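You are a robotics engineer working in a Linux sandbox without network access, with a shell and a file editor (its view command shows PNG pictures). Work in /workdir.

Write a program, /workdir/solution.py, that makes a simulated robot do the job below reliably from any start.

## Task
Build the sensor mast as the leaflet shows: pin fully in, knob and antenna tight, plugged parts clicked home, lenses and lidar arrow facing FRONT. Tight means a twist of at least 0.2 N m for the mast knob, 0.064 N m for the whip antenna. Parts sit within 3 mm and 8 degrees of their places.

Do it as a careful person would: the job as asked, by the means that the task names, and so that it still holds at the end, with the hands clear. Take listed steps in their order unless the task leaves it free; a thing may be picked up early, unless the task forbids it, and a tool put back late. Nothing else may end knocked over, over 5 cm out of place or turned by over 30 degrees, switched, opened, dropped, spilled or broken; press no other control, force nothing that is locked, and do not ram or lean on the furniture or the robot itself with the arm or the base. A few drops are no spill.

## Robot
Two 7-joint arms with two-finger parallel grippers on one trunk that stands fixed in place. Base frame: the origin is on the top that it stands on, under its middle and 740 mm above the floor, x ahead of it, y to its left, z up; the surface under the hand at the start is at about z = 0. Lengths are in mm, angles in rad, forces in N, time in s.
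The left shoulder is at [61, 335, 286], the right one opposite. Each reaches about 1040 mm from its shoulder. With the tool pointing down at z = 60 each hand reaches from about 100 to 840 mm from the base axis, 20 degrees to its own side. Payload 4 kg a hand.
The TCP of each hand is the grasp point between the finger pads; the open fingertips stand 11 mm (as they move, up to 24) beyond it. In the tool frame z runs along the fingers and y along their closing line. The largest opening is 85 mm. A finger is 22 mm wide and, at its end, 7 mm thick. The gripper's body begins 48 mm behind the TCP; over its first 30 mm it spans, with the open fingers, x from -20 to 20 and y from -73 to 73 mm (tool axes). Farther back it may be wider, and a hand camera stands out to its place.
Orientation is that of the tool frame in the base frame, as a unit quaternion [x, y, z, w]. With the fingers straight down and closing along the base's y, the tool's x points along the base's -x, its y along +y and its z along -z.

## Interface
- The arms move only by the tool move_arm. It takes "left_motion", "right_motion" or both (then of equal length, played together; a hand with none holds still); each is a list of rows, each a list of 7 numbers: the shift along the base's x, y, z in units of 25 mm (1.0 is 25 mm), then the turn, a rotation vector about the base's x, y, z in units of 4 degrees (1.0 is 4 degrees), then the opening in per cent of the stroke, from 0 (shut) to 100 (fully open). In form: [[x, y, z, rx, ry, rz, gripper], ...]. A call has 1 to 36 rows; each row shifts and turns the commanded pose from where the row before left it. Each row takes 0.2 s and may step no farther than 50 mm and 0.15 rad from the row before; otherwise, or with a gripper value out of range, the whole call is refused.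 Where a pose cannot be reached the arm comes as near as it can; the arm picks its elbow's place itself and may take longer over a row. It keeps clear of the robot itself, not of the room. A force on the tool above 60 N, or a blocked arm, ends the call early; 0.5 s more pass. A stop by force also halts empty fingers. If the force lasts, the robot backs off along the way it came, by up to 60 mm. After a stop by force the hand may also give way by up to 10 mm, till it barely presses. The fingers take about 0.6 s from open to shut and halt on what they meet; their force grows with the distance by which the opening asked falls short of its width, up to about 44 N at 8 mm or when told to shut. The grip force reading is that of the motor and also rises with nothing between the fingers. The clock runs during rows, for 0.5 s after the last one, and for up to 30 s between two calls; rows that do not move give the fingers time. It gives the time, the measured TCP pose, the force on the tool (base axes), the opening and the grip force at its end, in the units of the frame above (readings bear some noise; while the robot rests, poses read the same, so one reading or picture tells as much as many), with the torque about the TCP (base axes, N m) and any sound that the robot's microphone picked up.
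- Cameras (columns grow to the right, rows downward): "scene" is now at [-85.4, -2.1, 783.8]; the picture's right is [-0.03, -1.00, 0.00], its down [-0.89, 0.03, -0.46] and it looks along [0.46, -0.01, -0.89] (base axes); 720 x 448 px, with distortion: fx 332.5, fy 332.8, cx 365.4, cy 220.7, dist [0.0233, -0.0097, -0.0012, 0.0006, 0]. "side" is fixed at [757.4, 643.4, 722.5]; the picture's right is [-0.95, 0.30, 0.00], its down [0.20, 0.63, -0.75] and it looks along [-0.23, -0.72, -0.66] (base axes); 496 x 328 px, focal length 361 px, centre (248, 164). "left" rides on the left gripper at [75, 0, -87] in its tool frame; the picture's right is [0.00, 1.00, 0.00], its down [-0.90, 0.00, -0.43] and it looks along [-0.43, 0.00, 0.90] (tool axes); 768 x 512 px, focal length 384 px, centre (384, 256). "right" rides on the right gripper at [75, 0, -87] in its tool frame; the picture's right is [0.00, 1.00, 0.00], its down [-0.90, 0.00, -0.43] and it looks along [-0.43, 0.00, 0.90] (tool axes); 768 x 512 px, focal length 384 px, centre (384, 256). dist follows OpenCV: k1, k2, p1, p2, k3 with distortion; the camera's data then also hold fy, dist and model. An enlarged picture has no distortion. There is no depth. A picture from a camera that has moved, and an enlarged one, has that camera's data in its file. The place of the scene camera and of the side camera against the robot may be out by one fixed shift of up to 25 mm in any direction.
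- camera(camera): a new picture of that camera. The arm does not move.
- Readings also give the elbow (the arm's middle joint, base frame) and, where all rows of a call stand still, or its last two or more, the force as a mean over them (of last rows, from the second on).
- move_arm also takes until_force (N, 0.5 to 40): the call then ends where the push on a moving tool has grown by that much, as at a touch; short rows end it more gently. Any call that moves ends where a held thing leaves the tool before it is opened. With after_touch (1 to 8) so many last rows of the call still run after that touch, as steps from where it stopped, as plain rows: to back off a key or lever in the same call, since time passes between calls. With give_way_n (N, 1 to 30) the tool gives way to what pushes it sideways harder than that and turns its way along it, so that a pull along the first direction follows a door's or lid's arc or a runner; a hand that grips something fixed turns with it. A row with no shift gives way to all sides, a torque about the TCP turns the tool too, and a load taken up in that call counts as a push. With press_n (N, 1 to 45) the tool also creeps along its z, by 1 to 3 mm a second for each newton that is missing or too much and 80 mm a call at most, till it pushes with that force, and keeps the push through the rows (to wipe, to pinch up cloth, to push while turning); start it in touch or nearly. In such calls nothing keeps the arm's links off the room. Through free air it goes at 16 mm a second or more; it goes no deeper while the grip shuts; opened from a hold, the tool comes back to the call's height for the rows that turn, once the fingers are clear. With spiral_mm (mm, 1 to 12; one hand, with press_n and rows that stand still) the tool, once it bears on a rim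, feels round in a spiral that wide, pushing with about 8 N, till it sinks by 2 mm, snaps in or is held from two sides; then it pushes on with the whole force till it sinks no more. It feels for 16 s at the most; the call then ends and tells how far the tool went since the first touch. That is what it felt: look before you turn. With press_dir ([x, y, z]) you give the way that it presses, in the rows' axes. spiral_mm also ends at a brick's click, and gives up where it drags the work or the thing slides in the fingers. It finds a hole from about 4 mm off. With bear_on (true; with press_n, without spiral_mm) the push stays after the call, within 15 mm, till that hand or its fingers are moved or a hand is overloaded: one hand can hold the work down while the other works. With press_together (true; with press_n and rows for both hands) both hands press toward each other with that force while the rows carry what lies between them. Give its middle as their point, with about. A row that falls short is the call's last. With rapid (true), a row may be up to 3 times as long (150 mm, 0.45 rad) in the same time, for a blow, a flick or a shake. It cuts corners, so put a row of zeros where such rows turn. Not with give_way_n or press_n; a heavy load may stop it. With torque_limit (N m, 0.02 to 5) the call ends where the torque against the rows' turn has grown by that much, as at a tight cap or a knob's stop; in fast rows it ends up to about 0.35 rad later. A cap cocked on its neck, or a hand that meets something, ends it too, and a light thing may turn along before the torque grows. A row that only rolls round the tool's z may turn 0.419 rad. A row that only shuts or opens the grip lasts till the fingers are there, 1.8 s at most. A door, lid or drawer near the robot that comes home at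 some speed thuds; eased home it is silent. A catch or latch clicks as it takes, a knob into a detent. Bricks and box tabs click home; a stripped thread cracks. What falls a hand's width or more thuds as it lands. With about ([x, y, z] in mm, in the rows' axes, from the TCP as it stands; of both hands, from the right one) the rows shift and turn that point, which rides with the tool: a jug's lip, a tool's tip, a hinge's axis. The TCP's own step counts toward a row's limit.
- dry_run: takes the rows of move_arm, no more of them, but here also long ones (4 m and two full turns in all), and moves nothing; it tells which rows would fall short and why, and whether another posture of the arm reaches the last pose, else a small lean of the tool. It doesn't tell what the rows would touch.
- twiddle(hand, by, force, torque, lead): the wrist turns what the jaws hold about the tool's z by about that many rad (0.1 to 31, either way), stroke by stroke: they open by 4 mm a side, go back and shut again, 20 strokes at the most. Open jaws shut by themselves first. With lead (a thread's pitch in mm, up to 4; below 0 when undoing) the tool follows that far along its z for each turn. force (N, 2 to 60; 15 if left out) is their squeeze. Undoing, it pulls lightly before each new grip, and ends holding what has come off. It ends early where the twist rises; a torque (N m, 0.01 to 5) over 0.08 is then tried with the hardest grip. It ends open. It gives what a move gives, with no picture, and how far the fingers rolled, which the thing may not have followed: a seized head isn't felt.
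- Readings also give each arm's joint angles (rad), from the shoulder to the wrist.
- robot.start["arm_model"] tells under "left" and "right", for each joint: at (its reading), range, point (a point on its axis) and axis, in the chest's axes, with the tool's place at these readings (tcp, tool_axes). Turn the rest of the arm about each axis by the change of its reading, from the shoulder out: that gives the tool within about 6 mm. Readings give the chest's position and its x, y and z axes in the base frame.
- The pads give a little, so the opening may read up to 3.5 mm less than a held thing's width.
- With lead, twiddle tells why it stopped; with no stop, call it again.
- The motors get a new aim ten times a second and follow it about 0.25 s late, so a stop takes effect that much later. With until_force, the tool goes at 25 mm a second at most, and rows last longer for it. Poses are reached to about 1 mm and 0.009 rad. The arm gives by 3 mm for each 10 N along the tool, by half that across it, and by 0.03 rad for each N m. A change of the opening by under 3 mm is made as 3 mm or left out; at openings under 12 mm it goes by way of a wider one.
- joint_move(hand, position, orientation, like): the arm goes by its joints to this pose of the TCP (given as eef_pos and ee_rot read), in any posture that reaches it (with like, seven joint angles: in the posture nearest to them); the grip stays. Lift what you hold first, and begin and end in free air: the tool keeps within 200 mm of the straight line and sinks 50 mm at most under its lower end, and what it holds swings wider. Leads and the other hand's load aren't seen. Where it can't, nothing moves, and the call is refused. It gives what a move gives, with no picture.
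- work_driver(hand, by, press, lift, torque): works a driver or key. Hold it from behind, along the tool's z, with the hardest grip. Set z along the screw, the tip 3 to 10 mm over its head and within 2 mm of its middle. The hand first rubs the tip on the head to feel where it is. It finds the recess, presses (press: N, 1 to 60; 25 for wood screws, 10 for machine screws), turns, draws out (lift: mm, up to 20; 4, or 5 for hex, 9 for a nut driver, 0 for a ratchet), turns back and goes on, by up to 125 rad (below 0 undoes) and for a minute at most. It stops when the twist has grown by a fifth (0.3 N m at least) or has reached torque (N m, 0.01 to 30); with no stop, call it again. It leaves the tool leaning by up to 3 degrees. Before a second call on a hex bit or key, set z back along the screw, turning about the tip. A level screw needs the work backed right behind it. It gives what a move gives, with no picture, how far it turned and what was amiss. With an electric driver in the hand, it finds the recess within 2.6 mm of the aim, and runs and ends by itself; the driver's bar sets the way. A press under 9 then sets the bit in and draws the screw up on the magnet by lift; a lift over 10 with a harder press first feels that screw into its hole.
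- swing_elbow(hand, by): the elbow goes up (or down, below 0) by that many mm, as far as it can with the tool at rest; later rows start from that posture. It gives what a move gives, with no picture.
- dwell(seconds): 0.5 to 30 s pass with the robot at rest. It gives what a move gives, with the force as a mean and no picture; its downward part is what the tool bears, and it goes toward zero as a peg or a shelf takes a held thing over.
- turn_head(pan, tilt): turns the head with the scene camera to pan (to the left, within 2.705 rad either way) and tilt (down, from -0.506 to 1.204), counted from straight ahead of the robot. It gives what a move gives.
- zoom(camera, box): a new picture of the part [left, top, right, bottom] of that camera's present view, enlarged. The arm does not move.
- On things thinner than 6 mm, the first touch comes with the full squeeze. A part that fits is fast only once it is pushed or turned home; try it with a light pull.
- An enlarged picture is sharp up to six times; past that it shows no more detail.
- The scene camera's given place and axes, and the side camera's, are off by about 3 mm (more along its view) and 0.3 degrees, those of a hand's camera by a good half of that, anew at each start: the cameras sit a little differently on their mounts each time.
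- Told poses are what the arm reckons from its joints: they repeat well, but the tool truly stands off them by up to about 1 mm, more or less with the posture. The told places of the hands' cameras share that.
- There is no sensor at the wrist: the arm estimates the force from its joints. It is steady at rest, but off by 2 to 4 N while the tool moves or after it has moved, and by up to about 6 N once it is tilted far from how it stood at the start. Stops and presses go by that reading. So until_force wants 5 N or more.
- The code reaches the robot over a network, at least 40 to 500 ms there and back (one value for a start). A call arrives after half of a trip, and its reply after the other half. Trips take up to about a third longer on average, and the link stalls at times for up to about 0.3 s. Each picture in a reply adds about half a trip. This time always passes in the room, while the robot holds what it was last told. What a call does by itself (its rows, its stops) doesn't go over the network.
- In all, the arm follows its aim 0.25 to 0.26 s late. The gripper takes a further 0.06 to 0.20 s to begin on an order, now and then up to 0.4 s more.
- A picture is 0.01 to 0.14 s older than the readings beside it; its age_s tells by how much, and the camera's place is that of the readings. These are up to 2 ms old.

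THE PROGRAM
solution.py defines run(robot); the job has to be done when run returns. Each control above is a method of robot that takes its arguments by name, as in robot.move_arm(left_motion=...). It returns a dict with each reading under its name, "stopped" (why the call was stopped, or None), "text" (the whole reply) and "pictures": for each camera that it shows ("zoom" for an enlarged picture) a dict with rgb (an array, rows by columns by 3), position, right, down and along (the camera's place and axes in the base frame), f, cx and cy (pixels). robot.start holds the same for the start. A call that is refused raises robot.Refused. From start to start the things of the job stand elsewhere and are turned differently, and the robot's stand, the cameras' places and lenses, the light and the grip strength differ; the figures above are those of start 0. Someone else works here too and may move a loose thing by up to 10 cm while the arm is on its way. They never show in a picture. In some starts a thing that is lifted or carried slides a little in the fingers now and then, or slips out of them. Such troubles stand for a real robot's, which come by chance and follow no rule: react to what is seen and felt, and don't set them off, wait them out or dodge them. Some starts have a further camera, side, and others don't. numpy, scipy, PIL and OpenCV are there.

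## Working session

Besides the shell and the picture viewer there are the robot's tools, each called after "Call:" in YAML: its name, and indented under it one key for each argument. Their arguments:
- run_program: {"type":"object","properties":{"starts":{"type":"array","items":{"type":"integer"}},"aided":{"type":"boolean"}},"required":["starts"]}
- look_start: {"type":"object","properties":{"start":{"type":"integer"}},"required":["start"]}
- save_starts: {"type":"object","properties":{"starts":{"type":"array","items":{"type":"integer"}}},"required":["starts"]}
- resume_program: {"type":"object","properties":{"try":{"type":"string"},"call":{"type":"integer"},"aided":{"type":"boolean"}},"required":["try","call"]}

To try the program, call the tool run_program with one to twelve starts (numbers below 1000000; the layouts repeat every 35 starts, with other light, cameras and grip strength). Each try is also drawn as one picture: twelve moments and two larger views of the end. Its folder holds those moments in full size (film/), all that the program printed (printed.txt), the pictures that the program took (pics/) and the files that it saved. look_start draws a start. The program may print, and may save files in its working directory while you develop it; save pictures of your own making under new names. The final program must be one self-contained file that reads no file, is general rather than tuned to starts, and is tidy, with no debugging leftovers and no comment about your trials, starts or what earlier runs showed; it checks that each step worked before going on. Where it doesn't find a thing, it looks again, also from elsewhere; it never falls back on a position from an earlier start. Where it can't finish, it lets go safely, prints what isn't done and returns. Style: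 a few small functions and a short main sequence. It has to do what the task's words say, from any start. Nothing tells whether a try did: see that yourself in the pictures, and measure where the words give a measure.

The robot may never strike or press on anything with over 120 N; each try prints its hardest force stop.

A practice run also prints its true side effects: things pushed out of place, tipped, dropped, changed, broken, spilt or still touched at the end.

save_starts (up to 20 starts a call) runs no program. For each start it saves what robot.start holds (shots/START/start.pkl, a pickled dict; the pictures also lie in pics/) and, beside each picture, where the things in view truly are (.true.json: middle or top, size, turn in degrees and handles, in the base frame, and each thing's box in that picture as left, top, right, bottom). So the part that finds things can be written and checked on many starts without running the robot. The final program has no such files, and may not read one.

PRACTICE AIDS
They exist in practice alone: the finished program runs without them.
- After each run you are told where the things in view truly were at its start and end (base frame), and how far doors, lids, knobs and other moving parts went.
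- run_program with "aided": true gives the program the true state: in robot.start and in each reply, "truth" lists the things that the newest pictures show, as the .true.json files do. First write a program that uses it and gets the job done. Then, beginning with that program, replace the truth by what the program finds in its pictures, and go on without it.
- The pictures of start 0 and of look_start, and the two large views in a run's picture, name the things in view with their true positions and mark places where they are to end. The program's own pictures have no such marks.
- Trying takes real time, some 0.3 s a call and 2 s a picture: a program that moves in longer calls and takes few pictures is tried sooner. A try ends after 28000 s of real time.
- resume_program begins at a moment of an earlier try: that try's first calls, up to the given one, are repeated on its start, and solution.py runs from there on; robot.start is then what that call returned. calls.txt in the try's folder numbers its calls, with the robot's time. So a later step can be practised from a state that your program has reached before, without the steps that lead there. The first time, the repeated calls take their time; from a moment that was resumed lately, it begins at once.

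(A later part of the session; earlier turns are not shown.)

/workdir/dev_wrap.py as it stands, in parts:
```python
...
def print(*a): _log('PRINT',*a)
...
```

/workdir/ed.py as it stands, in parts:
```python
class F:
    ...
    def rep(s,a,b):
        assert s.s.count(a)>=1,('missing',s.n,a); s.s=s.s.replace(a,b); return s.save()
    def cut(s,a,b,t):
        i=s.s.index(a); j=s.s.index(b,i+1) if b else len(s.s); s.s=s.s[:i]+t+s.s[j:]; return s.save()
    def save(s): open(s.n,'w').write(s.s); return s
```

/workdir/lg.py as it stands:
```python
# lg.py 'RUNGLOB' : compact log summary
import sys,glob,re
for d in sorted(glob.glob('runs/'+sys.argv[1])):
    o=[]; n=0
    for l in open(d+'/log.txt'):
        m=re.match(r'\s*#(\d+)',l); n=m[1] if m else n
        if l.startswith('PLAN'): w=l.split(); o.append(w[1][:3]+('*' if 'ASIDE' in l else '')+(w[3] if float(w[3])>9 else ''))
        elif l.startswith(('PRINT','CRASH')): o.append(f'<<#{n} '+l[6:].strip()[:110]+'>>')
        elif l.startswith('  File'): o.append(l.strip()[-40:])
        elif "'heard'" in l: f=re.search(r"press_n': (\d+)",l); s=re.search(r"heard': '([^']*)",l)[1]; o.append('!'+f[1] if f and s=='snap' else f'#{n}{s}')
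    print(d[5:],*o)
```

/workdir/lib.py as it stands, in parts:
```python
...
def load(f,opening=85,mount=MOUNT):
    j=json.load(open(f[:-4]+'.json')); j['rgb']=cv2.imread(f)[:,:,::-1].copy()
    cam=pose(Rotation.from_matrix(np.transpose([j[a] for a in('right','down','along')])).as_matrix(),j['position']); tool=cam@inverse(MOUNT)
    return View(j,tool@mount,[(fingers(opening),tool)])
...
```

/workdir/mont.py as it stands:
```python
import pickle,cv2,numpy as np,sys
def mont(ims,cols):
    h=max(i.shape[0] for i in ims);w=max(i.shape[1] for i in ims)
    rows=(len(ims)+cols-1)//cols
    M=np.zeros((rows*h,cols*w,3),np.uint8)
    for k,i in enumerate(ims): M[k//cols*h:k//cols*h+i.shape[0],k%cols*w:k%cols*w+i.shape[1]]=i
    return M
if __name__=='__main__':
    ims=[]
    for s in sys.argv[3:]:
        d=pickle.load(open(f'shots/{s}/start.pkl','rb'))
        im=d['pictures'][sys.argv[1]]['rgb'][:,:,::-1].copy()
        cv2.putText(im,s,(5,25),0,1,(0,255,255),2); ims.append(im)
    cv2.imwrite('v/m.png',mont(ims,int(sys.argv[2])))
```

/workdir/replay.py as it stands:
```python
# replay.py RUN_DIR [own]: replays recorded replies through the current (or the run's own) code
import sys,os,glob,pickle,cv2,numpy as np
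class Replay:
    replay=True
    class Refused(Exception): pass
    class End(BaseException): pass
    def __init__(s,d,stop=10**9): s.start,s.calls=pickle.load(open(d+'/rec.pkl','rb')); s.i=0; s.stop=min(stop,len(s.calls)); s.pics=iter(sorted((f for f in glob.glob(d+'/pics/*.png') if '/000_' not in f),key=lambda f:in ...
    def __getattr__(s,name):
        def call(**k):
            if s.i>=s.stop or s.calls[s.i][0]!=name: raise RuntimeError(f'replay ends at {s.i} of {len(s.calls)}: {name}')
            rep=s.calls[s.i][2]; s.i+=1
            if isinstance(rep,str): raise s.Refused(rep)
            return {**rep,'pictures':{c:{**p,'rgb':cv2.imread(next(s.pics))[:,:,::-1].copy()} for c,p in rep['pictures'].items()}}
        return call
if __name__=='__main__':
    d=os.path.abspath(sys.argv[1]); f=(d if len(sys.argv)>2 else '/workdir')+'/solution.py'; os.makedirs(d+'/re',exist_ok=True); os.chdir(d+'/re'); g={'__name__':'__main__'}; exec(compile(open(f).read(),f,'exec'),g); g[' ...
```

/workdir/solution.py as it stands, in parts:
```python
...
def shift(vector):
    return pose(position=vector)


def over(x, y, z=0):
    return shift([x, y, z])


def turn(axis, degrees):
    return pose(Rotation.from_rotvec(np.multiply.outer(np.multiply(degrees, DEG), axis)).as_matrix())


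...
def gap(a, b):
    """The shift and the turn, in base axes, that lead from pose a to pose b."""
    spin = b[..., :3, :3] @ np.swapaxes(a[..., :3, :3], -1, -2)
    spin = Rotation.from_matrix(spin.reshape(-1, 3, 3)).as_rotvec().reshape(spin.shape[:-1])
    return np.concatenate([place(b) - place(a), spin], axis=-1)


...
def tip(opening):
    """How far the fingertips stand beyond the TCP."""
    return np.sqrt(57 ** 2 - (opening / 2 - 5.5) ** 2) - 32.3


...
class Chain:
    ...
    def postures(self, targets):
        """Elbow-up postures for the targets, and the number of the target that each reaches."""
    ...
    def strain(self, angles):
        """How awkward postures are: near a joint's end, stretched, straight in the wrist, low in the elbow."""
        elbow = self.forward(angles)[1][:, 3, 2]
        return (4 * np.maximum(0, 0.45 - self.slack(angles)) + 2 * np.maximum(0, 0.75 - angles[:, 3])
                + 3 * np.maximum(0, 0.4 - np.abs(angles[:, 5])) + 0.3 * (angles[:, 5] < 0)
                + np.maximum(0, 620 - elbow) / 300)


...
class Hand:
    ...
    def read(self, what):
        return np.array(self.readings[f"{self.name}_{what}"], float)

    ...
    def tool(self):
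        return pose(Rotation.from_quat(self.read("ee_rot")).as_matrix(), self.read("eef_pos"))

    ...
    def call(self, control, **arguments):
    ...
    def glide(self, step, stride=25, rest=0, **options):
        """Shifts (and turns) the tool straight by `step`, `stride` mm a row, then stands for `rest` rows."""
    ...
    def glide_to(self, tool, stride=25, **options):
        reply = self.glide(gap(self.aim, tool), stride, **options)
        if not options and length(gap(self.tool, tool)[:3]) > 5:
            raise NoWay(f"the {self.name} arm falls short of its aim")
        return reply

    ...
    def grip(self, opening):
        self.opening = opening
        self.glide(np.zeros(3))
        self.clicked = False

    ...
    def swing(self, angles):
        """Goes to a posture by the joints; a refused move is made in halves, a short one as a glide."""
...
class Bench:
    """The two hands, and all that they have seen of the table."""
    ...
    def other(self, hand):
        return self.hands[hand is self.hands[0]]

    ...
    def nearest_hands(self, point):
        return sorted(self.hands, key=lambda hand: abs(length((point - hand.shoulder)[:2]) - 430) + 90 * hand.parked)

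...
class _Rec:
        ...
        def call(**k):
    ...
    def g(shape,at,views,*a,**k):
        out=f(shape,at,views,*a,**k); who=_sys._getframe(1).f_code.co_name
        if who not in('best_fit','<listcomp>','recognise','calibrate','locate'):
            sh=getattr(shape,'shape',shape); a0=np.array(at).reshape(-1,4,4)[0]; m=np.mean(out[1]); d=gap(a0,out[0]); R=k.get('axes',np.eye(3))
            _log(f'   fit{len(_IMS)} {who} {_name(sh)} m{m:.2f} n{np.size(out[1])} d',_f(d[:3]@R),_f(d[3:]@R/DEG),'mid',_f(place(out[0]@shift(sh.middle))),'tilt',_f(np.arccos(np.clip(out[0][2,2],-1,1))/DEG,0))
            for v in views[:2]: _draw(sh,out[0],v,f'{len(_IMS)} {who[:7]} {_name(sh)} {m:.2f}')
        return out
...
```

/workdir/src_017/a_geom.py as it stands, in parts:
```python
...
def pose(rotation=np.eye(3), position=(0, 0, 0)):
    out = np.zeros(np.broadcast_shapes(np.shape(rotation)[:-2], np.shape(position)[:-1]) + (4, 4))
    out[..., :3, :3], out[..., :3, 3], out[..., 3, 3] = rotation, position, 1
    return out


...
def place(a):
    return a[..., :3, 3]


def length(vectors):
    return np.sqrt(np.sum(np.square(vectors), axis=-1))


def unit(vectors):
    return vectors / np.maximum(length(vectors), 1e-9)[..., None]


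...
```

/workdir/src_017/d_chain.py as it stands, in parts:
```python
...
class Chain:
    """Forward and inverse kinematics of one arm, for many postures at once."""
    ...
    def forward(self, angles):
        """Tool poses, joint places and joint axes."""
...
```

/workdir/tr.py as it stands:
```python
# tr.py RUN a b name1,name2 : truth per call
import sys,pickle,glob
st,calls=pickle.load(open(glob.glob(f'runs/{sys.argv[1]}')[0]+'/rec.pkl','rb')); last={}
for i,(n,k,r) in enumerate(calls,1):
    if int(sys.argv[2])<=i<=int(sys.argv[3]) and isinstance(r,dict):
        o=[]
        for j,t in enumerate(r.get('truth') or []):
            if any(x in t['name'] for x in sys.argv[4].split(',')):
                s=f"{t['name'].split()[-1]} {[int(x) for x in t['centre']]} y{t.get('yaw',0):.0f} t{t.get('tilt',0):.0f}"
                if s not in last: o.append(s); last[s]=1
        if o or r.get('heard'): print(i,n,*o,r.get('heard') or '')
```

```bash
cd /workdir && cat > t18.py <<'E'
from lib import *
import replay
R=[]
for d in sorted(glob.glob('runs/01[678]_*')):
    st,calls=pickle.load(open(d+'/rec.pkl','rb')); prev=st
    chest=pose(np.transpose(st["chest axes"]),st["chest position"]); C={h:Chain(st['arm_model'][h],chest) for h in('left','right')}
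    pn=None
    for i,(n,k,r) in enumerate(calls,1):
        if n=='joint_move':
            h=k['hand']; q0=np.array(prev[h+'_joint angles']); q1=np.array(k['like'])
            P=place(C[h].forward(np.linspace(q0,q1,15))[0]); u=unit(P[-1]-P[0]+1e-9); D=P-P[0]; s=np.clip(D@u,0,length(P[-1]-P[0])); 
            stray=length(D-np.outer(s,u)).max(); sink=min(P[0,2],P[-1,2])-P[:,2].min()
            R.append((stray,sink,np.abs(q1-q0).max(),length(np.diff(P,axis=0)).sum(),r['time']-prev['time'] if isinstance(r,dict) else -1,pn=='joint_move',np.abs(q1-q0).argmax()))
            if not isinstance(r,dict): print(d,i,'refused',np.round(R[-1][:3],1),r[:60])
        if isinstance(r,dict) and 'left_joint angles' in r: prev=r
        pn=n
R=np.array(R); np.save('jm.npy',R); print(len(R),np.histogram(R[:,0],[0,25,50,100,150,200,250,999])[0],np.histogram(R[:,1],[-1,5,25,50,999])[0])
ok=R[:,4]>0
for lo,hi in((0,25),(25,100),(100,200),(200,999)):
    s=ok&(R[:,0]>=lo)&(R[:,0]<hi); e=R[s,4]-R[s,2]/.45; print(lo,hi,s.sum(),np.percentile(e,[0,10,50,90,100]).round(1))
E
python3 t18.py | tail -30
```

```text
runs/016_start11 296 refused [94.8  0.   2.2] it found no way there; nothing moved
runs/017_start20 309 refused [75.6  0.   1.3] it found no way there; nothing moved
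runs/017_start27 316 refused [10.6  0.   3.3] it found no way there; nothing moved
runs/017_start34 310 refused [6.4 0.  3.3] it found no way there; nothing moved
runs/018_start3 185 refused [35.  31.5  0.9] it found no way there; nothing moved
runs/018_start6 263 refused [504.3   0.    3.8] it found no way there; nothing moved
runs/018_start6 273 refused [72.7 11.1  1.3] it found no way there; nothing moved
runs/018_start6 573 refused [7.9 1.8 3. ] it found no way there; nothing moved
runs/018_start8 498 refused [10.7  9.6  2.5] it found no way there; nothing moved
3117 [2177  486  298   73   65   12    6] [2610  472   33    2]
0 25 2173 [ 0.7  1.   1.4  2.4 31.9]
25 100 780 [-0.6  1.2  1.8  2.9 26.3]
100 200 138 [ 1.   1.3  1.7  4.  12.5]
200 999 17 [1.4 1.4 1.9 2.2 2.7]
```

```bash
cd /workdir && cat replay.py grab.py lib.py ed.py build.sh
```

```text
# replay.py RUN_DIR [own]: replays recorded replies through the current (or the run's own) code
import sys,os,glob,pickle,cv2,numpy as np
class Replay:
    replay=True
    class Refused(Exception): pass
    class End(BaseException): pass
    def __init__(s,d,stop=10**9): s.start,s.calls=pickle.load(open(d+'/rec.pkl','rb')); s.i=0; s.stop=min(stop,len(s.calls)); s.pics=iter(sorted((f for f in glob.glob(d+'/pics/*.png') if '/000_' not in f),key=lambda f:int(os.path.basename(f).split('_')[0])))
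    def __getattr__(s,name):
        def call(**k):
            if s.i>=s.stop or s.calls[s.i][0]!=name: raise RuntimeError(f'replay ends at {s.i} of {len(s.calls)}: {name}')
            rep=s.calls[s.i][2]; s.i+=1
            if isinstance(rep,str): raise s.Refused(rep)
            return {**rep,'pictures':{c:{**p,'rgb':cv2.imread(next(s.pics))[:,:,::-1].copy()} for c,p in rep['pictures'].items()}}
        return call
if __name__=='__main__':
    d=os.path.abspath(sys.argv[1]); f=(d if len(sys.argv)>2 else '/workdir')+'/solution.py'; os.makedirs(d+'/re',exist_ok=True); os.chdir(d+'/re'); g={'__name__':'__main__'}; exec(compile(open(f).read(),f,'exec'),g); g['run'](Replay(d))
# grab.py RUNGLOB : replays runs with their own code, saving (who,kind,at,views,extra) of recognise/pick/sight_load/check_seated to RUN/grab.pkl
import sys,os,glob,pickle,numpy as np,cv2,replay
for d in sorted(glob.glob('/workdir/runs/'+sys.argv[1])):
    if os.path.exists(d+'/grab.pkl'): continue
    open(d+'/grab.pkl','wb').close(); os.makedirs(d+'/re',exist_ok=True); os.chdir(d+'/re'); g={'__name__':'__main__'}; exec(compile(open(d+'/solution.py').read(),'s','exec'),g); R=replay.Replay(d); out=[]
    def pack(v):
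        return dict(png=cv2.imencode('.png',v.rgb)[1],f=v.focal,c=v.centre+.5,camera=v.camera,screens=[(g['_name'](s) if g['_name'](s)!='?' else round(v.hand.width),a) for s,a in v.screens])
    def truth(): return next(c[2]['truth'] for c in R.calls[R.i-1::-1] if isinstance(c[2],dict) and c[2].get('truth')) if 'truth' in R.start else []
    def wrap(f):
        def h(shape,at,views,*a,**k):
            o=f(shape,at,views,*a,**k); fr=sys._getframe(1); who=fr.f_code.co_name
            if who in('inspect','pick','sight_load','check_seated','sight_host') and not(who=='sight_load' and np.ndim(at)==3):
                out.append(dict(who=who,name=g['_name'](getattr(shape,'shape',shape)),at=at,out=o[0],views=[pack(v) for v in views],call=R.i,truth=truth(),tool=views[-1].hand.tool))
            return o
        return h
    for n in('fit','best_fit','recognise'): g[n]=wrap(g[n])
    g['run'](R); pickle.dump(out,open(d+'/grab.pkl','wb')); print(d,R.i,len(R.calls),flush=True)
import glob,os,pickle,json,sys,time
for _f in sorted(glob.glob('/workdir/src/*.py')): exec(compile(open(_f).read(),_f,'exec'))
from mont import mont
np.set_printoptions(precision=2,suppress=True,linewidth=200)
def draw(shape,at,v,size=384,zoom=.58):
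    im=(255*(np.clip(v.rgb[:,:,::-1],0,255)/255)**.7).astype('u1').copy()
    p,_=shape.edges_seen(place(inverse(at)@v.camera)); p=carry(at,p); px=v.project(p[v.sees(p)])
    if len(px)<3: px=np.array([[0,0],[768,512.]])
    c=(px.min(0)+px.max(0))/2; r=(px.max(0)-px.min(0)).max()*zoom; k=size/2/r
    im=cv2.warpAffine(im,np.array([[k,0,size/2-k*c[0]],[0,k,size/2-k*c[1]]]),(size,size))
    for x,y in (px-c)*k+size/2: cv2.circle(im,(int(round(x)),int(round(y))),1,(255,0,255),-1)
    return im
NAMES={'square mast':'mast','lock pin':'pin','sensor deck':'deck','mast knob':'knob','whip antenna':'antenna','mast lidar':'lidar','status beacon':'beacon','position receiver':'receiver','head lamp':'lamp','mast camera':'camera'}
def load(f,opening=85,mount=MOUNT):
    j=json.load(open(f[:-4]+'.json')); j['rgb']=cv2.imread(f)[:,:,::-1].copy()
    cam=pose(Rotation.from_matrix(np.transpose([j[a] for a in('right','down','along')])).as_matrix(),j['position']); tool=cam@inverse(MOUNT)
    return View(j,tool@mount,[(fingers(opening),tool)])
def truth_of(s):
    out={}
    for f in glob.glob(f'/workdir/shots/{s%35}/pics/*.true.json'):
        t=json.load(open(f))
        for x in (t if isinstance(t,list) else t['things']): out[(x['name'],tuple(x['centre']))]=x
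    return list(out.values())
def label(im,t):
    cv2.putText(im,t,(3,14),0,.45,(0,0,0),3); cv2.putText(im,t,(3,14),0,.45,(0,255,255),1); return im
def unpack(p):
    return View(dict(rgb=cv2.imdecode(p['png'],1),f=p['f'],cx=p['c'][0],cy=p['c'][1]),p['camera'],[(globals()[s.upper()] if isinstance(s,str) else fingers(s),a) for s,a in p['screens']])
def grabs(pat,who=None,name=None):
    for f in sorted(glob.glob(f'/workdir/runs/{pat}/grab.pkl')):
        if os.path.getsize(f):
            for r in pickle.load(open(f,'rb')):
                if who in(None,r['who']) and name in(None,r['name']): yield {**r,'run':f.split('/')[-2],'views':[unpack(p) for p in r['views']]}
class F:
    def __init__(s,n): s.n=n if '.' in n else f'/workdir/src/{n}.py'; s.s=open(s.n).read()
    def rep(s,a,b):
        assert s.s.count(a)>=1,('missing',s.n,a); s.s=s.s.replace(a,b); return s.save()
    def cut(s,a,b,t):
        i=s.s.index(a); j=s.s.index(b,i+1) if b else len(s.s); s.s=s.s[:i]+t+s.s[j:]; return s.save()
    def save(s): open(s.n,'w').write(s.s); return s
#!/bin/sh
# build.sh [final]
cd /workdir; if [ "$1" = final ]; then cat src/*.py > solution.py; else cat src/*.py dev_wrap.py > solution.py; fi; python3 -c "compile(open('solution.py').read(),'s','exec')"; wc -l solution.py
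```

```bash
cd /workdir && cat > grabr.py <<'E'
# grabr.py RUN... : saves all route() calls of a run to RUN/routes.pkl
import sys,os,glob,pickle,numpy as np,replay
for d in ['/workdir/runs/'+a for a in sys.argv[1:]]:
    os.makedirs(d+'/re',exist_ok=True); os.chdir(d+'/re'); g={'__name__':'__main__'}; exec(compile(open(d+'/solution.py').read(),'s','exec'),g); R=replay.Replay(d); out=[]; f=g['route']
    def route(hand,goal,obstacles):
        w=f(hand,goal,obstacles)
        out.append(dict(call=R.i,hand=hand.name,rd={x:y for x,y in hand.readings.items() if x not in('pictures','text','truth')},load=hand.load and hand.load.kind.name,held=hand.held,goal=goal,way=w,
          obs=[('unseen' if s is g['Bench'].UNSEEN[0][0] else g['_name'](s),a) for s,a in obstacles]))
        return w
    g['route']=route; g['_draw']=lambda *a,**k:None
    g['run'](R); pickle.dump(out,open(d+'/routes.pkl','wb')); print(d,R.i,len(R.calls),len(out),sum(o['way'] is None for o in out),flush=True)
E
(timeout 560 python3 grabr.py 018_start6 018_start8 & timeout 560 python3 grabr.py 018_start14; wait)
```

```text
(no output)
```

```bash
cd /workdir && ls -la runs/018_start{6,8,14}/routes.pkl; uptime; ps aux --sort=-%cpu | head -5 | cut -c1-200; env | grep -i thread; head -20 src/a_geom.py
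```

```text
 22:02:02 up  9:17,  0 users,  load average: 0.00, 0.61, 0.97
USER       PID %CPU %MEM    VSZ   RSS TTY      STAT START   TIME COMMAND
root         1  0.2  0.3  66172 13888 ?        S<Ll 12:44   1:36 /process_api --firecracker-init --addr 0.0.0.0:2024 --max-ws-buffer-size 32768 --block-local-connections --log-vsock-port 5002 --contro
root      7055  0.1  0.0      0     0 ?        I    21:19   0:04 [kdamond.0]
root      6725  0.0  0.0      0     0 ?        I    20:35   0:00 [kworker/1:1-mm_percpu_wq]
"""Builds the sensor mast: finds each part with the hand cameras, plans a grip and fits it."""
import contextlib
import itertools
from dataclasses import dataclass
from functools import cached_property, lru_cache, reduce

import cv2
import numpy as np
from scipy.spatial import ConvexHull
from scipy.spatial.transform import Rotation

# ------------------------------------------------------------------ poses (4 x 4, mm)

X, Y, Z = np.eye(3)
DEG = np.pi / 180


def pose(rotation=np.eye(3), position=(0, 0, 0)):
    out = np.zeros(np.broadcast_shapes(np.shape(rotation)[:-2], np.shape(position)[:-1]) + (4, 4))
    out[..., :3, :3], out[..., :3, 3], out[..., 3, 3] = rotation, position, 1
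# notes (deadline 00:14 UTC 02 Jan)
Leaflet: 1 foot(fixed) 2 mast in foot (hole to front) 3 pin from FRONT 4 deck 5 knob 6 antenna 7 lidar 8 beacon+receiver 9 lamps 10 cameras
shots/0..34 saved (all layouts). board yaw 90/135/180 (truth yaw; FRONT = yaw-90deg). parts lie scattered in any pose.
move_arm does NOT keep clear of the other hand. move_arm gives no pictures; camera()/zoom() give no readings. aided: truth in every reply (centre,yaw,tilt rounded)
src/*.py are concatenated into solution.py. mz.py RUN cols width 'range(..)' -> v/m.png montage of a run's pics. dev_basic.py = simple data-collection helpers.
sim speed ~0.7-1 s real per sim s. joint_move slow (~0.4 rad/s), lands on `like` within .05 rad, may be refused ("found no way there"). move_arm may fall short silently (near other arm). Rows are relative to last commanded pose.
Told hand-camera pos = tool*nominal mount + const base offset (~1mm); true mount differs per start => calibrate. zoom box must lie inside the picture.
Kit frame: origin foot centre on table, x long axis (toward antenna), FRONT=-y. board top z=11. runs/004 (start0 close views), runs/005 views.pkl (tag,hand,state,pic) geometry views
Gripper (tool frame, w=opening): tip z=11+sqrt(57^2-(w/2-5.5)^2)-43.4; pad y w/2..+6.5, z tip-37.5..tip, x+-11; backing to w/2+13.5 from tip-6.5, x+-8; knuckle z tip-38..-56 y to w/2+32 x+-13.5;
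 coupler (w/2+25,tip-50)->(w85:63,-88; w51:62,-77; w0:56,-64) r7; inner link x+-19.5 z-35..-83; palm z=-49; base r38 z-100..-150; box x-55..-30 z-83..-120 y+-17; cam x65..97 z-82..-113 y+-12; module x..78 z-135..-170 y+-46
Rests (kit frame, rails 30x9 z11..21): (+-310,-100),(+-225,-100) dy9.6; beacon (190,-15) 10.5; receiver (290,85) 12.6; lidar (175,80) 46 long 10.7; pin (120,-75) 32x8 to z29,(120,-116) 30x8 to 19; mast stand 44x44 (-135,-100); knob home (-135,-35); antenna (290,-10); deck centre (-238,78); board centre (0,-5) 720x320; table front edge ~25mm beyond board
ls: cannot access 'runs/018_start8/routes.pkl': No such file or directory
ls: cannot access 'runs/018_start14/routes.pkl': No such file or directory
```

```bash
cd /workdir && export OMP_NUM_THREADS=1 OPENBLAS_NUM_THREADS=1; sed -i 's/R=replay.Replay(d); out/R=replay.Replay(d,int(os.environ.get("STOP",9999))); out/' grabr.py; (STOP=245 nohup python3 grabr.py 018_start6; STOP=360 nohup python3 grabr.py 018_start8 ) > g1.out 2>&1 &
cd /workdir; (STOP=310 OMP_NUM_THREADS=1 OPENBLAS_NUM_THREADS=1 nohup python3 grabr.py 018_start14 > g2.out 2>&1 &) ; grep -A14 "^PLAN deck" runs/012_start13/log.txt | head -18 | cut -c1-190; python3 tr.py 012_start13 0 100 deck,board,foot | head
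```

```text
PLAN deck cost 1.2 right  w 32 tilts 10 10 tip [-0 -1 2] cpu 1.4
  #71 t152 r joint   p [575.4 -288.2 201.6] F [1 0 0] w 26.9  
  #73 t155 r joint   p [568.6 -170.2 220.7] F [1 -0 -1] w 26.9  
   fit28 measure_foot foot m0.83 n1091 d [-0.1 0.5 -1.3] [0.0 -0.0 -0.1] mid [595.4 -199.7 36.9] tilt [0]
  #75 t157 r move_ [0.0 0.0 0.0]  p [568.5 -170.6 220.5] F [1 -0 -1] w 42.8  {'M': [0.87, -0.4, -1.26]}
  #76 t160 r joint   p [520.1 -432.4 112.2] F [1 0 0] w 42.8  
   fit30 pick deck m0.86 n392 d [-0.1 0.4 -0.3] [-0.1 0.0 -0.0] mid [517.2 -438.3 29.9] tilt [0]
  #78 t162 r move_ [2.9 -1.3 -20.0]  p [522.4 -433.2 93.5] F [-0 0 -0] w 42.8  
  #79 t165 r move_ [5.3 -3.1 -34.5] {'until_force': 14} p [528.7 -436.3 59.2] F [1 -0 1] w 42.8  
  #80 t166 r move_ [0.0 0.0 0.0]  p [528.7 -436.0 59.6] F [-0 0 1] w 32.0  {'M': [1.0, 1.57, 1.07]}
    TRUTH square mast [593 -238 81] 92.0 0
    TRUTH lock pin [602 -238 42] 94.0 92
    TRUTH mast lidar [570 -121 35] -8.0 90
    TRUTH mast knob [647 -371 26] -176.0 87
    TRUTH whip antenna [587 51 20] 152.0 90
1 move_arm deck [517, -438, 30] y90 t0 foot [595, -200, 36] y90 t0 board [600, -200, 15] y90 t0 
80 move_arm deck [517, -438, 30] y89 t0 foot [594, -238, 36] y92 t0 board [601, -203, 15] y90 t0 
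81 move_arm deck [518, -438, 73] y89 t0 
82 joint_move deck [550, -319, 173] y89 t0 
83 joint_move deck [581, -200, 173] y89 t0 
85 move_arm deck [581, -200, 155] y90 t0 
86 move_arm deck [585, -201, 130] y85 t25 
87 move_arm deck [581, -199, 120] y82 t31 
88 move_arm deck [581, -197, 122] y83 t30 
89 move_arm deck [573, -190, 102] y77 t40 
```

```bash
cd /workdir && cat > exp_deck.py <<'E'


def run(robot):
    import pickle, traceback
    out = []
    try:
        bench = Bench(robot); T = {}
        def note():
            moved = 0
            for t in bench.hands[0].readings.get('truth') or []:
                if 'lamp' in t['name'] or 'camera' in t['name']: continue
                if t['name'] in T and 'deck' not in t['name']: moved = max(moved, length(np.subtract(t['centre'], T[t['name']]['centre'])))
                T[t['name']] = t
            return moved
        note()
        def hub():
            t = T['sensor deck']; return place(shift(t['centre']) @ turn(Z, t['yaw']) @ over(0, -14, 3))
        for h in bench.hands: h.glide((400 - h.tool[2, 3]) * Z, 40); note()
        hand = bench.nearest_hands(hub())[0]; other = bench.other(hand)
        other.swing(other.rest); hand.grip(40)
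        base = turn(Z, T['sensor deck']['yaw'] + 90) @ turn(Y, 180)
        q = hand.chain.postures((shift(hub() + 370 * Z) @ base)[None])[0]
        hand.swing(q[np.argmin(hand.chain.strain(q) + .2 * np.abs(q[:, [2, 4]]).sum(1))]); note()
        hand.glide_to(shift(hub() + 45 * Z) @ base); note()
        rng = np.random.default_rng(int(abs(robot.start['left_eef_pos'][0]) * 10))
        for k in range(130):
            h, tilt, yaw, to = rng.choice([-1, .5, 2, 4]), rng.choice([0, 10]), rng.choice([-30, -15, 0, 15, 30]), rng.choice([0, 0, 28])
            off = rng.uniform(-1, 1, 3) * [1, 1, 0]
            hand.glide(gap(hand.aim, shift(hub() + off + (h + tilt / 8) * Z) @ turn(Z, yaw) @ base @ turn(Y, tilt) @ shift(-tip(32) * Z)))
            a = note(); z = hand.tool[2, 3]
            hand.grip(to); b = note(); w, dz = hand.width, hand.tool[2, 3] - z
            hand.grip(40); c = note()
            out.append((k, h, tilt, yaw, to, w, dz, a, b, c))
            if T['sensor deck']['tilt'] > 3: break
    except Exception: print(traceback.format_exc()[-400:])
    np.save('out.npy', np.array(out, float))
E
cat src/*.py exp_deck.py > solution.py; python3 lg.py '01[67]_start13'; cat g1.out g2.out
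```

```text
016_start13 mas <<#38 mast: the right arm falls short of its aim>> #44thud, thud <<#131 mast: it is not to be found>> <<#231 mast: it is not to be found>> <<#319 mast: it is not to be found>> <<#407 mast: it is not to be found>> <<#495 mast: it is not to be found>> <<#495 Not finished: gave up on the mast. Still loose: ['deck', 'pin', 'knob', 'beacon', 'receiver', 'lamp', 'lamp', >>
017_start13 mas pin <<#57 pin: it slipped out of the fingers>> pin dec kno ant lid bea !20 rec !33 lam* lam !20 lam*13.7 lam !12 cam !33 cam !27 <<#423 The sensor mast is built.>>
```

Call:
run_program:
  starts: [1,2,13,14,4,8]
  aided: true

```text
start 1: the program ran to its end; ended at 694 s after 396 calls; force stops 0; side effects: none; picture: runs/019_start1/film.png
truly, at the start (base frame, mm): square mast middle [695.0, -335.0, 66.0], turned 90.0 degrees; lock pin middle [691.0, -80.0, 28.0], turned 90.0 degrees; sensor deck middle [517.0, -438.0, 30.0], turned 90.0 degrees; mast lidar middle [515.0, -25.0, 38.0], turned 90.0 degrees; mast knob middle [630.0, -335.0, 23.0], turned 90.0 degrees; whip antenna middle [605.0, 90.0, 47.0], turned 90.0 degrees; mast camera middle [638.0, -599.0, 21.0], turned -11.0 degrees; mast camera middle [744.0, 187.0, 21.0], turned -79.0 degrees; head lamp middle [646.0, -524.0, 22.0], turned 113.0 degrees; head lamp middle [646.0, -20.0, 22.0], turned 134.0 degrees; position receiver middle [621.0, 136.0, 24.0], turned 173.0 degrees; status beacon middle [459.0, 126.0, 22.0], turned 55.0 degrees; mast leaflet middle [289.0, -239.0, 133.0], turned 92.0 degrees; mast foot middle [595.0, -200.0, 36.0], turned 90.0 degrees; mast kit board middle [600.0, -200.0, 15.0], turned 90.0 degrees; duster middle [456.0, -689.0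, 17.0], its own corners [[428.0, -722.0, 1.0], [393.0, -599.0, 4.0], [422.0, -599.0, 1.0], [561.0, -733.0, 2.0]], 33% lying open
truly, at the end (base frame, mm): square mast middle [695.0, -335.0, 66.0], turned 90.0 degrees; lock pin middle [691.0, -81.0, 27.0], turned 88.0 degrees; sensor deck middle [520.0, -475.0, 30.0], turned 89.0 degrees; mast lidar middle [515.0, -25.0, 38.0], turned 90.0 degrees; mast knob middle [630.0, -335.0, 23.0], turned 90.0 degrees; whip antenna middle [605.0, 90.0, 47.0], turned 90.0 degrees; mast camera middle [638.0, -599.0, 21.0], turned -11.0 degrees; mast camera middle [744.0, 187.0, 21.0], turned -79.0 degrees; head lamp middle [646.0, -525.0, 22.0], turned 113.0 degrees; head lamp middle [646.0, -21.0, 22.0], turned 134.0 degrees; position receiver middle [621.0, 136.0, 24.0], turned 174.0 degrees; status beacon middle [462.0, 124.0, 22.0], turned -30.0 degrees; duster middle [456.0, -689.0, 17.0], its own corners [[428.0, -722.0, 1.0], [393.0, -599.0, 4.0], [422.0, -599.0, 1.0], [561.0, -733.0, 2.0]], 33% lying open; mast foot middle [595.0, -200.0, 36.0], turned 90.0 degrees; mast kit board middle [600.0, -200.0, 15.0], turned 90.0 degrees; mast leaflet middle [289.0, -239.0, 133.0], turned 92.0 degrees

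start 2: the program ran to its end; ended at 527 s after 396 calls; force stops 0; side effects: none; picture: runs/019_start2/film.png
truly, at the start (base frame, mm): square mast middle [658.0, -28.0, 66.0], turned 135.0 degrees; lock pin middle [474.0, 149.0, 28.0], turned 135.0 degrees; sensor deck middle [605.0, -227.0, 30.0], turned 135.0 degrees; mast lidar middle [324.0, 27.0, 36.0], turned 172.0 degrees; mast knob middle [612.0, -74.0, 23.0], turned 135.0 degrees; whip antenna middle [293.0, 209.0, 47.0], turned 135.0 degrees; mast camera middle [776.0, -68.0, 32.0], turned -75.0 degrees; mast camera middle [405.0, 112.0, 32.0], turned 150.0 degrees; head lamp middle [821.0, -227.0, 11.0], turned -23.0 degrees; head lamp middle [381.0, 259.0, 22.0], turned -173.0 degrees; position receiver middle [282.0, 111.0, 24.0], turned 124.0 degrees; status beacon middle [146.0, 144.0, 22.0], turned 135.0 degrees; mast foot middle [491.0, -4.0, 36.0], turned 135.0 degrees; mast leaflet middle [244.0, -175.0, 133.0], turned 132.0 degrees; mast kit board middle [495.0, 0.0, 15.0], turned 135.0 degrees
truly, at the end (base frame, mm): square mast middle [657.0, -28.0, 66.0], turned 135.0 degrees; lock pin middle [473.0, 148.0, 27.0], turned 134.0 degrees; sensor deck middle [649.0, -235.0, 30.0], turned 135.0 degrees; mast lidar middle [321.0, 30.0, 37.0], turned 176.0 degrees; mast knob middle [611.0, -74.0, 23.0], turned 135.0 degrees; whip antenna middle [293.0, 208.0, 47.0], turned 134.0 degrees; mast camera middle [761.0, -68.0, 26.0], turned -75.0 degrees; mast camera middle [406.0, 125.0, 26.0], turned 149.0 degrees; head lamp middle [821.0, -227.0, 11.0], turned -23.0 degrees; head lamp middle [377.0, 267.0, 22.0], turned -173.0 degrees; position receiver middle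 [277.0, 118.0, 24.0], turned 123.0 degrees; status beacon middle [-76.0, 126.0, 11.0], turned 165.0 degrees; duster middle [739.0, -448.0, 17.0], its own corners [[742.0, -491.0, 1.0], [631.0, -429.0, 4.0], [651.0, -409.0, 1.0], [844.0, -404.0, 2.0]], 33% lying open; mast kit board middle [495.0, 0.0, 15.0], turned 135.0 degrees; mast foot middle [486.0, 1.0, 36.0], turned 135.0 degrees; mast leaflet middle [244.0, -175.0, 133.0], turned 132.0 degrees

start 13: the program ran to its end; ended at 632 s after 396 calls; force stops 0; side effects: mast camera2 on the floor; picture: runs/019_start13/film.png
truly, at the start (base frame, mm): square mast middle [695.0, -335.0, 66.0], turned 90.0 degrees; lock pin middle [691.0, -80.0, 28.0], turned 90.0 degrees; sensor deck middle [517.0, -438.0, 30.0], turned 90.0 degrees; mast lidar middle [527.0, -44.0, 38.0], turned 175.0 degrees; mast knob middle [644.0, -350.0, 23.0], turned -139.0 degrees; whip antenna middle [605.0, 90.0, 47.0], turned 90.0 degrees; mast camera middle [642.0, -427.0, 32.0], turned 101.0 degrees; mast camera middle [745.0, 60.0, 32.0], turned 52.0 degrees; head lamp middle [732.0, -549.0, 22.0], turned 120.0 degrees; head lamp middle [602.0, 26.0, 22.0], turned 60.0 degrees; position receiver middle [728.0, 155.0, 24.0], turned -149.0 degrees; status beacon middle [538.0, 153.0, 22.0], turned -17.0 degrees; mast leaflet middle [288.0, -244.0, 133.0], turned 91.0 degrees; mast foot middle [595.0, -200.0, 36.0], turned 90.0 degrees; duster middle [456.0, -689.0, 17.0], its own corners [[428.0, -722.0, 1.0], [393.0, -599.0, 4.0], [422.0, -599.0, 1.0], [561.0, -733.0, 2.0]], 33% lying open; mast kit board middle [600.0, -200.0, 15.0], turned 90.0 degrees
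truly, at the end (base frame, mm): square mast middle [695.0, -334.0, 66.0], turned 90.0 degrees; lock pin middle [691.0, -76.0, 27.0], turned 99.0 degrees; sensor deck middle [490.0, -425.0, 30.0], turned 89.0 degrees; mast lidar middle [533.0, -32.0, 38.0], turned 174.0 degrees; mast knob middle [644.0, -331.0, 23.0], turned -140.0 degrees; whip antenna middle [604.0, 91.0, 47.0], turned 81.0 degrees; mast camera middle [652.0, -405.0, 26.0], turned 104.0 degrees; mast camera middle [1172.0, -354.0, -722.0], turned 18.0 degrees; head lamp middle [730.0, -535.0, 22.0], turned 120.0 degrees; head lamp middle [606.0, 38.0, 22.0], turned 60.0 degrees; position receiver middle [731.0, 186.0, 14.0], turned -152.0 degrees; status beacon middle [637.0, 394.0, 11.0], turned 56.0 degrees; mast kit board middle [600.0, -199.0, 15.0], turned 90.0 degrees; mast foot middle [596.0, -186.0, 36.0], turned 89.0 degrees; mast leaflet middle [288.0, -244.0, 133.0], turned 91.0 degrees; duster middle [456.0, -689.0, 17.0], its own corners [[428.0, -722.0, 1.0], [393.0, -599.0, 4.0], [422.0, -599.0, 1.0], [561.0, -733.0, 2.0]], 33% lying open

start 14: the program ran to its end; ended at 630 s after 396 calls; force stops 1, the hardest at 60 N; side effects: none; picture: runs/019_start14/film.png
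truly, at the start (base frame, mm): square mast middle [587.0, -28.0, 66.0], turned 135.0 degrees; lock pin middle [403.0, 149.0, 28.0], turned 135.0 degrees; sensor deck middle [534.0, -227.0, 30.0], turned 135.0 degrees; mast lidar middle [280.0, 46.0, 35.0], turned -106.0 degrees; mast knob middle [531.0, -84.0, 23.0], turned 86.0 degrees; whip antenna middle [223.0, 209.0, 47.0], turned 135.0 degrees; mast camera middle [756.0, -116.0, 32.0], turned 35.0 degrees; mast camera middle [105.0, 114.0, 32.0], turned -98.0 degrees; head lamp middle [671.0, -241.0, 22.0], turned 44.0 degrees; head lamp middle [347.0, 121.0, 22.0], turned -123.0 degrees; position receiver middle [156.0, 194.0, 24.0], turned 10.0 degrees; status beacon middle [318.0, 256.0, 22.0], turned -70.0 degrees; mast leaflet middle [271.0, -247.0, 133.0], turned 137.0 degrees; mast foot middle [421.0, -4.0, 36.0], turned 135.0 degrees; mast kit board middle [424.0, 0.0, 15.0], turned 135.0 degrees; duster middle [669.0, -448.0, 17.0], its own corners [[671.0, -491.0, 1.0], [560.0, -429.0, 4.0], [581.0, -409.0, 1.0], [774.0, -404.0, 2.0]], 33% lying open
truly, at the end (base frame, mm): square mast middle [588.0, -29.0, 66.0], turned 135.0 degrees; lock pin middle [405.0, 148.0, 27.0], turned 133.0 degrees; sensor deck middle [580.0, -234.0, 30.0], turned 132.0 degrees; mast lidar middle [281.0, 46.0, 35.0], turned -106.0 degrees; mast knob middle [533.0, -84.0, 23.0], turned 86.0 degrees; whip antenna middle [224.0, 208.0, 47.0], turned 135.0 degrees; mast camera middle [764.0, -124.0, 26.0], turned 35.0 degrees; mast camera middle [106.0, 113.0, 32.0], turned -98.0 degrees; head lamp middle [680.0, -232.0, 22.0], turned 45.0 degrees; head lamp middle [348.0, 120.0, 22.0], turned -123.0 degrees; position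 receiver middle [156.0, 193.0, 24.0], turned 10.0 degrees; status beacon middle [319.0, 255.0, 22.0], turned -70.0 degrees; duster middle [669.0, -448.0, 17.0], its own corners [[671.0, -491.0, 1.0], [560.0, -429.0, 4.0], [581.0, -409.0, 1.0], [774.0, -404.0, 2.0]], 33% lying open; mast foot middle [422.0, -4.0, 36.0], turned 135.0 degrees; mast kit board middle [426.0, -1.0, 15.0], turned 135.0 degrees; mast leaflet middle [271.0, -247.0, 133.0], turned 137.0 degrees

start 4: the program ran to its end; ended at 496 s after 396 calls; force stops 0; side effects: none; picture: runs/019_start4/film.png
truly, at the start (base frame, mm): square mast middle [645.0, -285.0, 66.0], turned 90.0 degrees; lock pin middle [640.0, -30.0, 28.0], turned 90.0 degrees; sensor deck middle [467.0, -388.0, 30.0], turned 90.0 degrees; mast lidar middle [465.0, 25.0, 38.0], turned 90.0 degrees; mast knob middle [580.0, -285.0, 23.0], turned 90.0 degrees; whip antenna middle [555.0, 140.0, 47.0], turned 90.0 degrees; mast camera middle [575.0, -499.0, 32.0], turned -85.0 degrees; mast camera middle [654.0, 123.0, 32.0], turned 67.0 degrees; head lamp middle [562.0, -367.0, 22.0], turned 70.0 degrees; head lamp middle [700.0, 202.0, 22.0], turned -65.0 degrees; position receiver middle [517.0, 227.0, 14.0], turned 149.0 degrees; status beacon middle [457.0, 150.0, 37.0], turned 18.0 degrees; mast leaflet middle [268.0, -245.0, 133.0], turned 91.0 degrees; mast foot middle [545.0, -150.0, 36.0], turned 90.0 degrees; mast kit board middle [550.0, -150.0, 15.0], turned 90.0 degrees
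truly, at the end (base frame, mm): square mast middle [645.0, -283.0, 66.0], turned 90.0 degrees; lock pin middle [641.0, -30.0, 27.0], turned 87.0 degrees; sensor deck middle [465.0, -350.0, 30.0], turned 90.0 degrees; mast lidar middle [465.0, 26.0, 38.0], turned 90.0 degrees; mast knob middle [580.0, -284.0, 23.0], turned 90.0 degrees; whip antenna middle [555.0, 141.0, 47.0], turned 90.0 degrees; mast camera middle [574.0, -498.0, 32.0], turned -85.0 degrees; mast camera middle [654.0, 124.0, 32.0], turned 67.0 degrees; head lamp middle [562.0, -366.0, 22.0], turned 70.0 degrees; head lamp middle [700.0, 203.0, 22.0], turned -65.0 degrees; position receiver middle [515.0, 224.0, 14.0], turned 146.0 degrees; status beacon middle [463.0, 151.0, 37.0], turned 18.0 degrees; mast foot middle [545.0, -149.0, 36.0], turned 90.0 degrees; mast kit board middle [550.0, -149.0, 15.0], turned 90.0 degrees; mast leaflet middle [268.0, -245.0, 133.0], turned 91.0 degrees; duster middle [406.0, -639.0, 17.0], its own corners [[378.0, -672.0, 1.0], [343.0, -549.0, 4.0], [372.0, -549.0, 1.0], [511.0, -683.0, 2.0]], 33% lying open

start 8: the program ran to its end; ended at 11 s after 4 calls; force stops 0; side effects: none; picture: runs/019_start8/film.png
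truly, at the start (base frame, mm): square mast middle [635.0, 295.0, 66.0], turned -180.0 degrees; lock pin middle [380.0, 291.0, 28.0], turned -180.0 degrees; sensor deck middle [738.0, 117.0, 30.0], turned -180.0 degrees; mast lidar middle [325.0, 115.0, 38.0], turned -180.0 degrees; mast knob middle [635.0, 230.0, 23.0], turned -180.0 degrees; whip antenna middle [210.0, 205.0, 47.0], turned -180.0 degrees; mast camera middle [754.0, 354.0, 32.0], turned 65.0 degrees; mast camera middle [107.0, 153.0, 21.0], turned 135.0 degrees; head lamp middle [860.0, 389.0, 18.0], turned 75.0 degrees; head lamp middle [334.0, 376.0, 15.0], turned 76.0 degrees; position receiver middle [201.0, 77.0, 24.0], turned -5.0 degrees; status beacon middle [168.0, 193.0, 22.0], turned 141.0 degrees; mast leaflet middle [427.0, -92.0, 133.0], turned 177.0 degrees; mast foot middle [500.0, 195.0, 36.0], turned -180.0 degrees; mast kit board middle [500.0, 200.0, 15.0], turned -180.0 degrees
truly, at the end (base frame, mm): square mast middle [635.0, 295.0, 66.0], turned -180.0 degrees; lock pin middle [380.0, 291.0, 28.0], turned -180.0 degrees; sensor deck middle [738.0, 117.0, 30.0], turned -180.0 degrees; mast lidar middle [325.0, 115.0, 38.0], turned -180.0 degrees; mast knob middle [635.0, 230.0, 23.0], turned -180.0 degrees; whip antenna middle [210.0, 205.0, 47.0], turned -180.0 degrees; mast camera middle [754.0, 354.0, 32.0], turned 65.0 degrees; mast camera middle [107.0, 153.0, 21.0], turned 135.0 degrees; head lamp middle [860.0, 389.0, 18.0], turned 75.0 degrees; head lamp middle [334.0, 376.0, 15.0], turned 76.0 degrees; position receiver middle [201.0, 77.0, 24.0], turned -5.0 degrees; status beacon middle [168.0, 193.0, 22.0], turned 141.0 degrees
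    return _wrapfunc(a, 'argmin', axis=axis, out=out, **kwds)
    return bound(*args, **kwds)
ValueError: attempt to get argmin of an empty sequence
```

```bash
cd /workdir && ./build.sh >/dev/null; cat g1.out g2.out; python3 - <<'E'
import numpy as np,glob
np.set_printoptions(precision=1,suppress=True,linewidth=150)
A=[]
for f in sorted(glob.glob('runs/019_*/out.npy')):
    a=np.load(f)
    if len(a):
        A.append(a); print(f); print(a[a[:,7:].max(1)>1.9])
A=np.vstack(A)
for h in (-1,.5,2,4):
    for t in (0,10):
        s=(A[:,1]==h)&(A[:,2]==t); print(h,t,s.sum(),'dz',A[s,6].mean().round(2),'moved>0:',(A[s,7:]>0).sum(0))
for to in (0,28): s=A[:,4]==to; print(to,s.sum(),(A[s,7:]>0).sum(0))
for y in (-30,-15,0,15,30): s=A[:,3]==y; print(y,s.sum(),(A[s,7:]>0).sum(0),np.percentile(A[s,5],[0,50,100]))
E
```

```text
/workdir/runs/018_start6 245 623 68 3
/workdir/runs/018_start8 360 639 76 2
/workdir/runs/018_start14 310 417 101 8
runs/019_start1/out.npy
[[  0.    0.5   0.  -15.    0.    0.    5.8   3.6   0.    0. ]]
runs/019_start13/out.npy
[[  0.    4.   10.  -15.    0.   32.    0.1   0.    0.    3.2]
 [  3.    2.   10.    0.   28.   31.6  -0.2   1.7   0.  103. ]
 [  4.    4.    0.  -30.    0.   31.6   1.2 154.8   2.8   0. ]
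 [ 26.    4.   10.   15.    0.   32.    0.9   0.    5.    0. ]]
runs/019_start14/out.npy
[[  9.    0.5   0.  -15.   28.   32.    0.1   0.    0.    2. ]]
runs/019_start2/out.npy
[[  0.   -1.    0.   15.    0.   31.9   0.9   0.    2.8   0. ]
 [ 12.    4.    0.   30.    0.   31.9  -0.3   0.    5.    1. ]
 [ 16.    0.5  10.  -15.   28.   31.9   0.1   0.    0.   73.4]
 [ 17.   -1.   10.    0.   28.   31.5   1.  117.1  30.1   0. ]]
runs/019_start4/out.npy
[[ 3.   4.   0.  15.   0.  32.  -0.8  0.   6.1  0. ]]
-1 0 73 dz 0.42 moved>0: [0 4 1]
-1 10 81 dz 0.68 moved>0: [2 5 1]
0.5 0 103 dz 0.26 moved>0: [1 1 3]
0.5 10 98 dz 0.1 moved>0: [1 1 3]
2 0 68 dz 0.2 moved>0: [0 2 1]
2 10 69 dz 0.09 moved>0: [1 1 3]
4 0 79 dz 0.17 moved>0: [1 7 3]
4 10 79 dz 0.04 moved>0: [0 3 3]
0 434 [ 4 14  8]
28 216 [ 2 10 10]
-30 144 [2 4 5] [31.5 31.9 32. ]
-15 138 [1 4 5] [ 0.  31.9 32. ]
0 112 [2 6 3] [31.5 31.9 32. ]
15 138 [0 7 3] [31.5 32.  32. ]
30 118 [1 3 2] [ 0. 32. 32.]
```

```bash
cd /workdir && python3 - <<'E'
from ed import F
F('exp_deck.py').cut("        for k in range(130):","    except Exception",'''        home = hub()
        for k in range(80):
            tilt, yaw, quick = rng.choice([0, 10]), rng.choice([-30, -15, 0, 15, 30]), k % 2
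            off = rng.uniform(-1, 1, 3) * [1, 1, 0]
            tool = lambda at: shift(at + (1.5 + tilt / 8) * Z) @ turn(Z, yaw) @ base @ turn(Y, tilt) @ shift(-tip(32) * Z)
            hand.glide(gap(hand.aim, tool(hub() + off))); a = note()
            if quick:
                hand.opening = 0; hand.glide(4 * Z, 0.5); b = note()
            else:
                hand.grip(0); b = note()
            hand.call('dwell', seconds=2); c = note()
            hand.glide(gap(hand.aim, tool(home + 4 * Z)) if quick else 4 * Z); d = note()
            hand.glide(gap(hand.aim, tool(home + 1.5 * Z))); e = note()
            hand.grip(40); f = note()
            out.append((k, quick, tilt, yaw, *(hub() - home)[:2], T['sensor deck']['yaw'], a, b, c, d, e, f))
            if T['sensor deck']['tilt'] > 3: break
''').rep("'lamp' in t['name'] or 'camera' in t['name']","any(x in t['name'] for x in ('lamp','camera','beacon'))")
E
cat src/*.py exp_deck.py > solution.py
```

```text
(no output)
```

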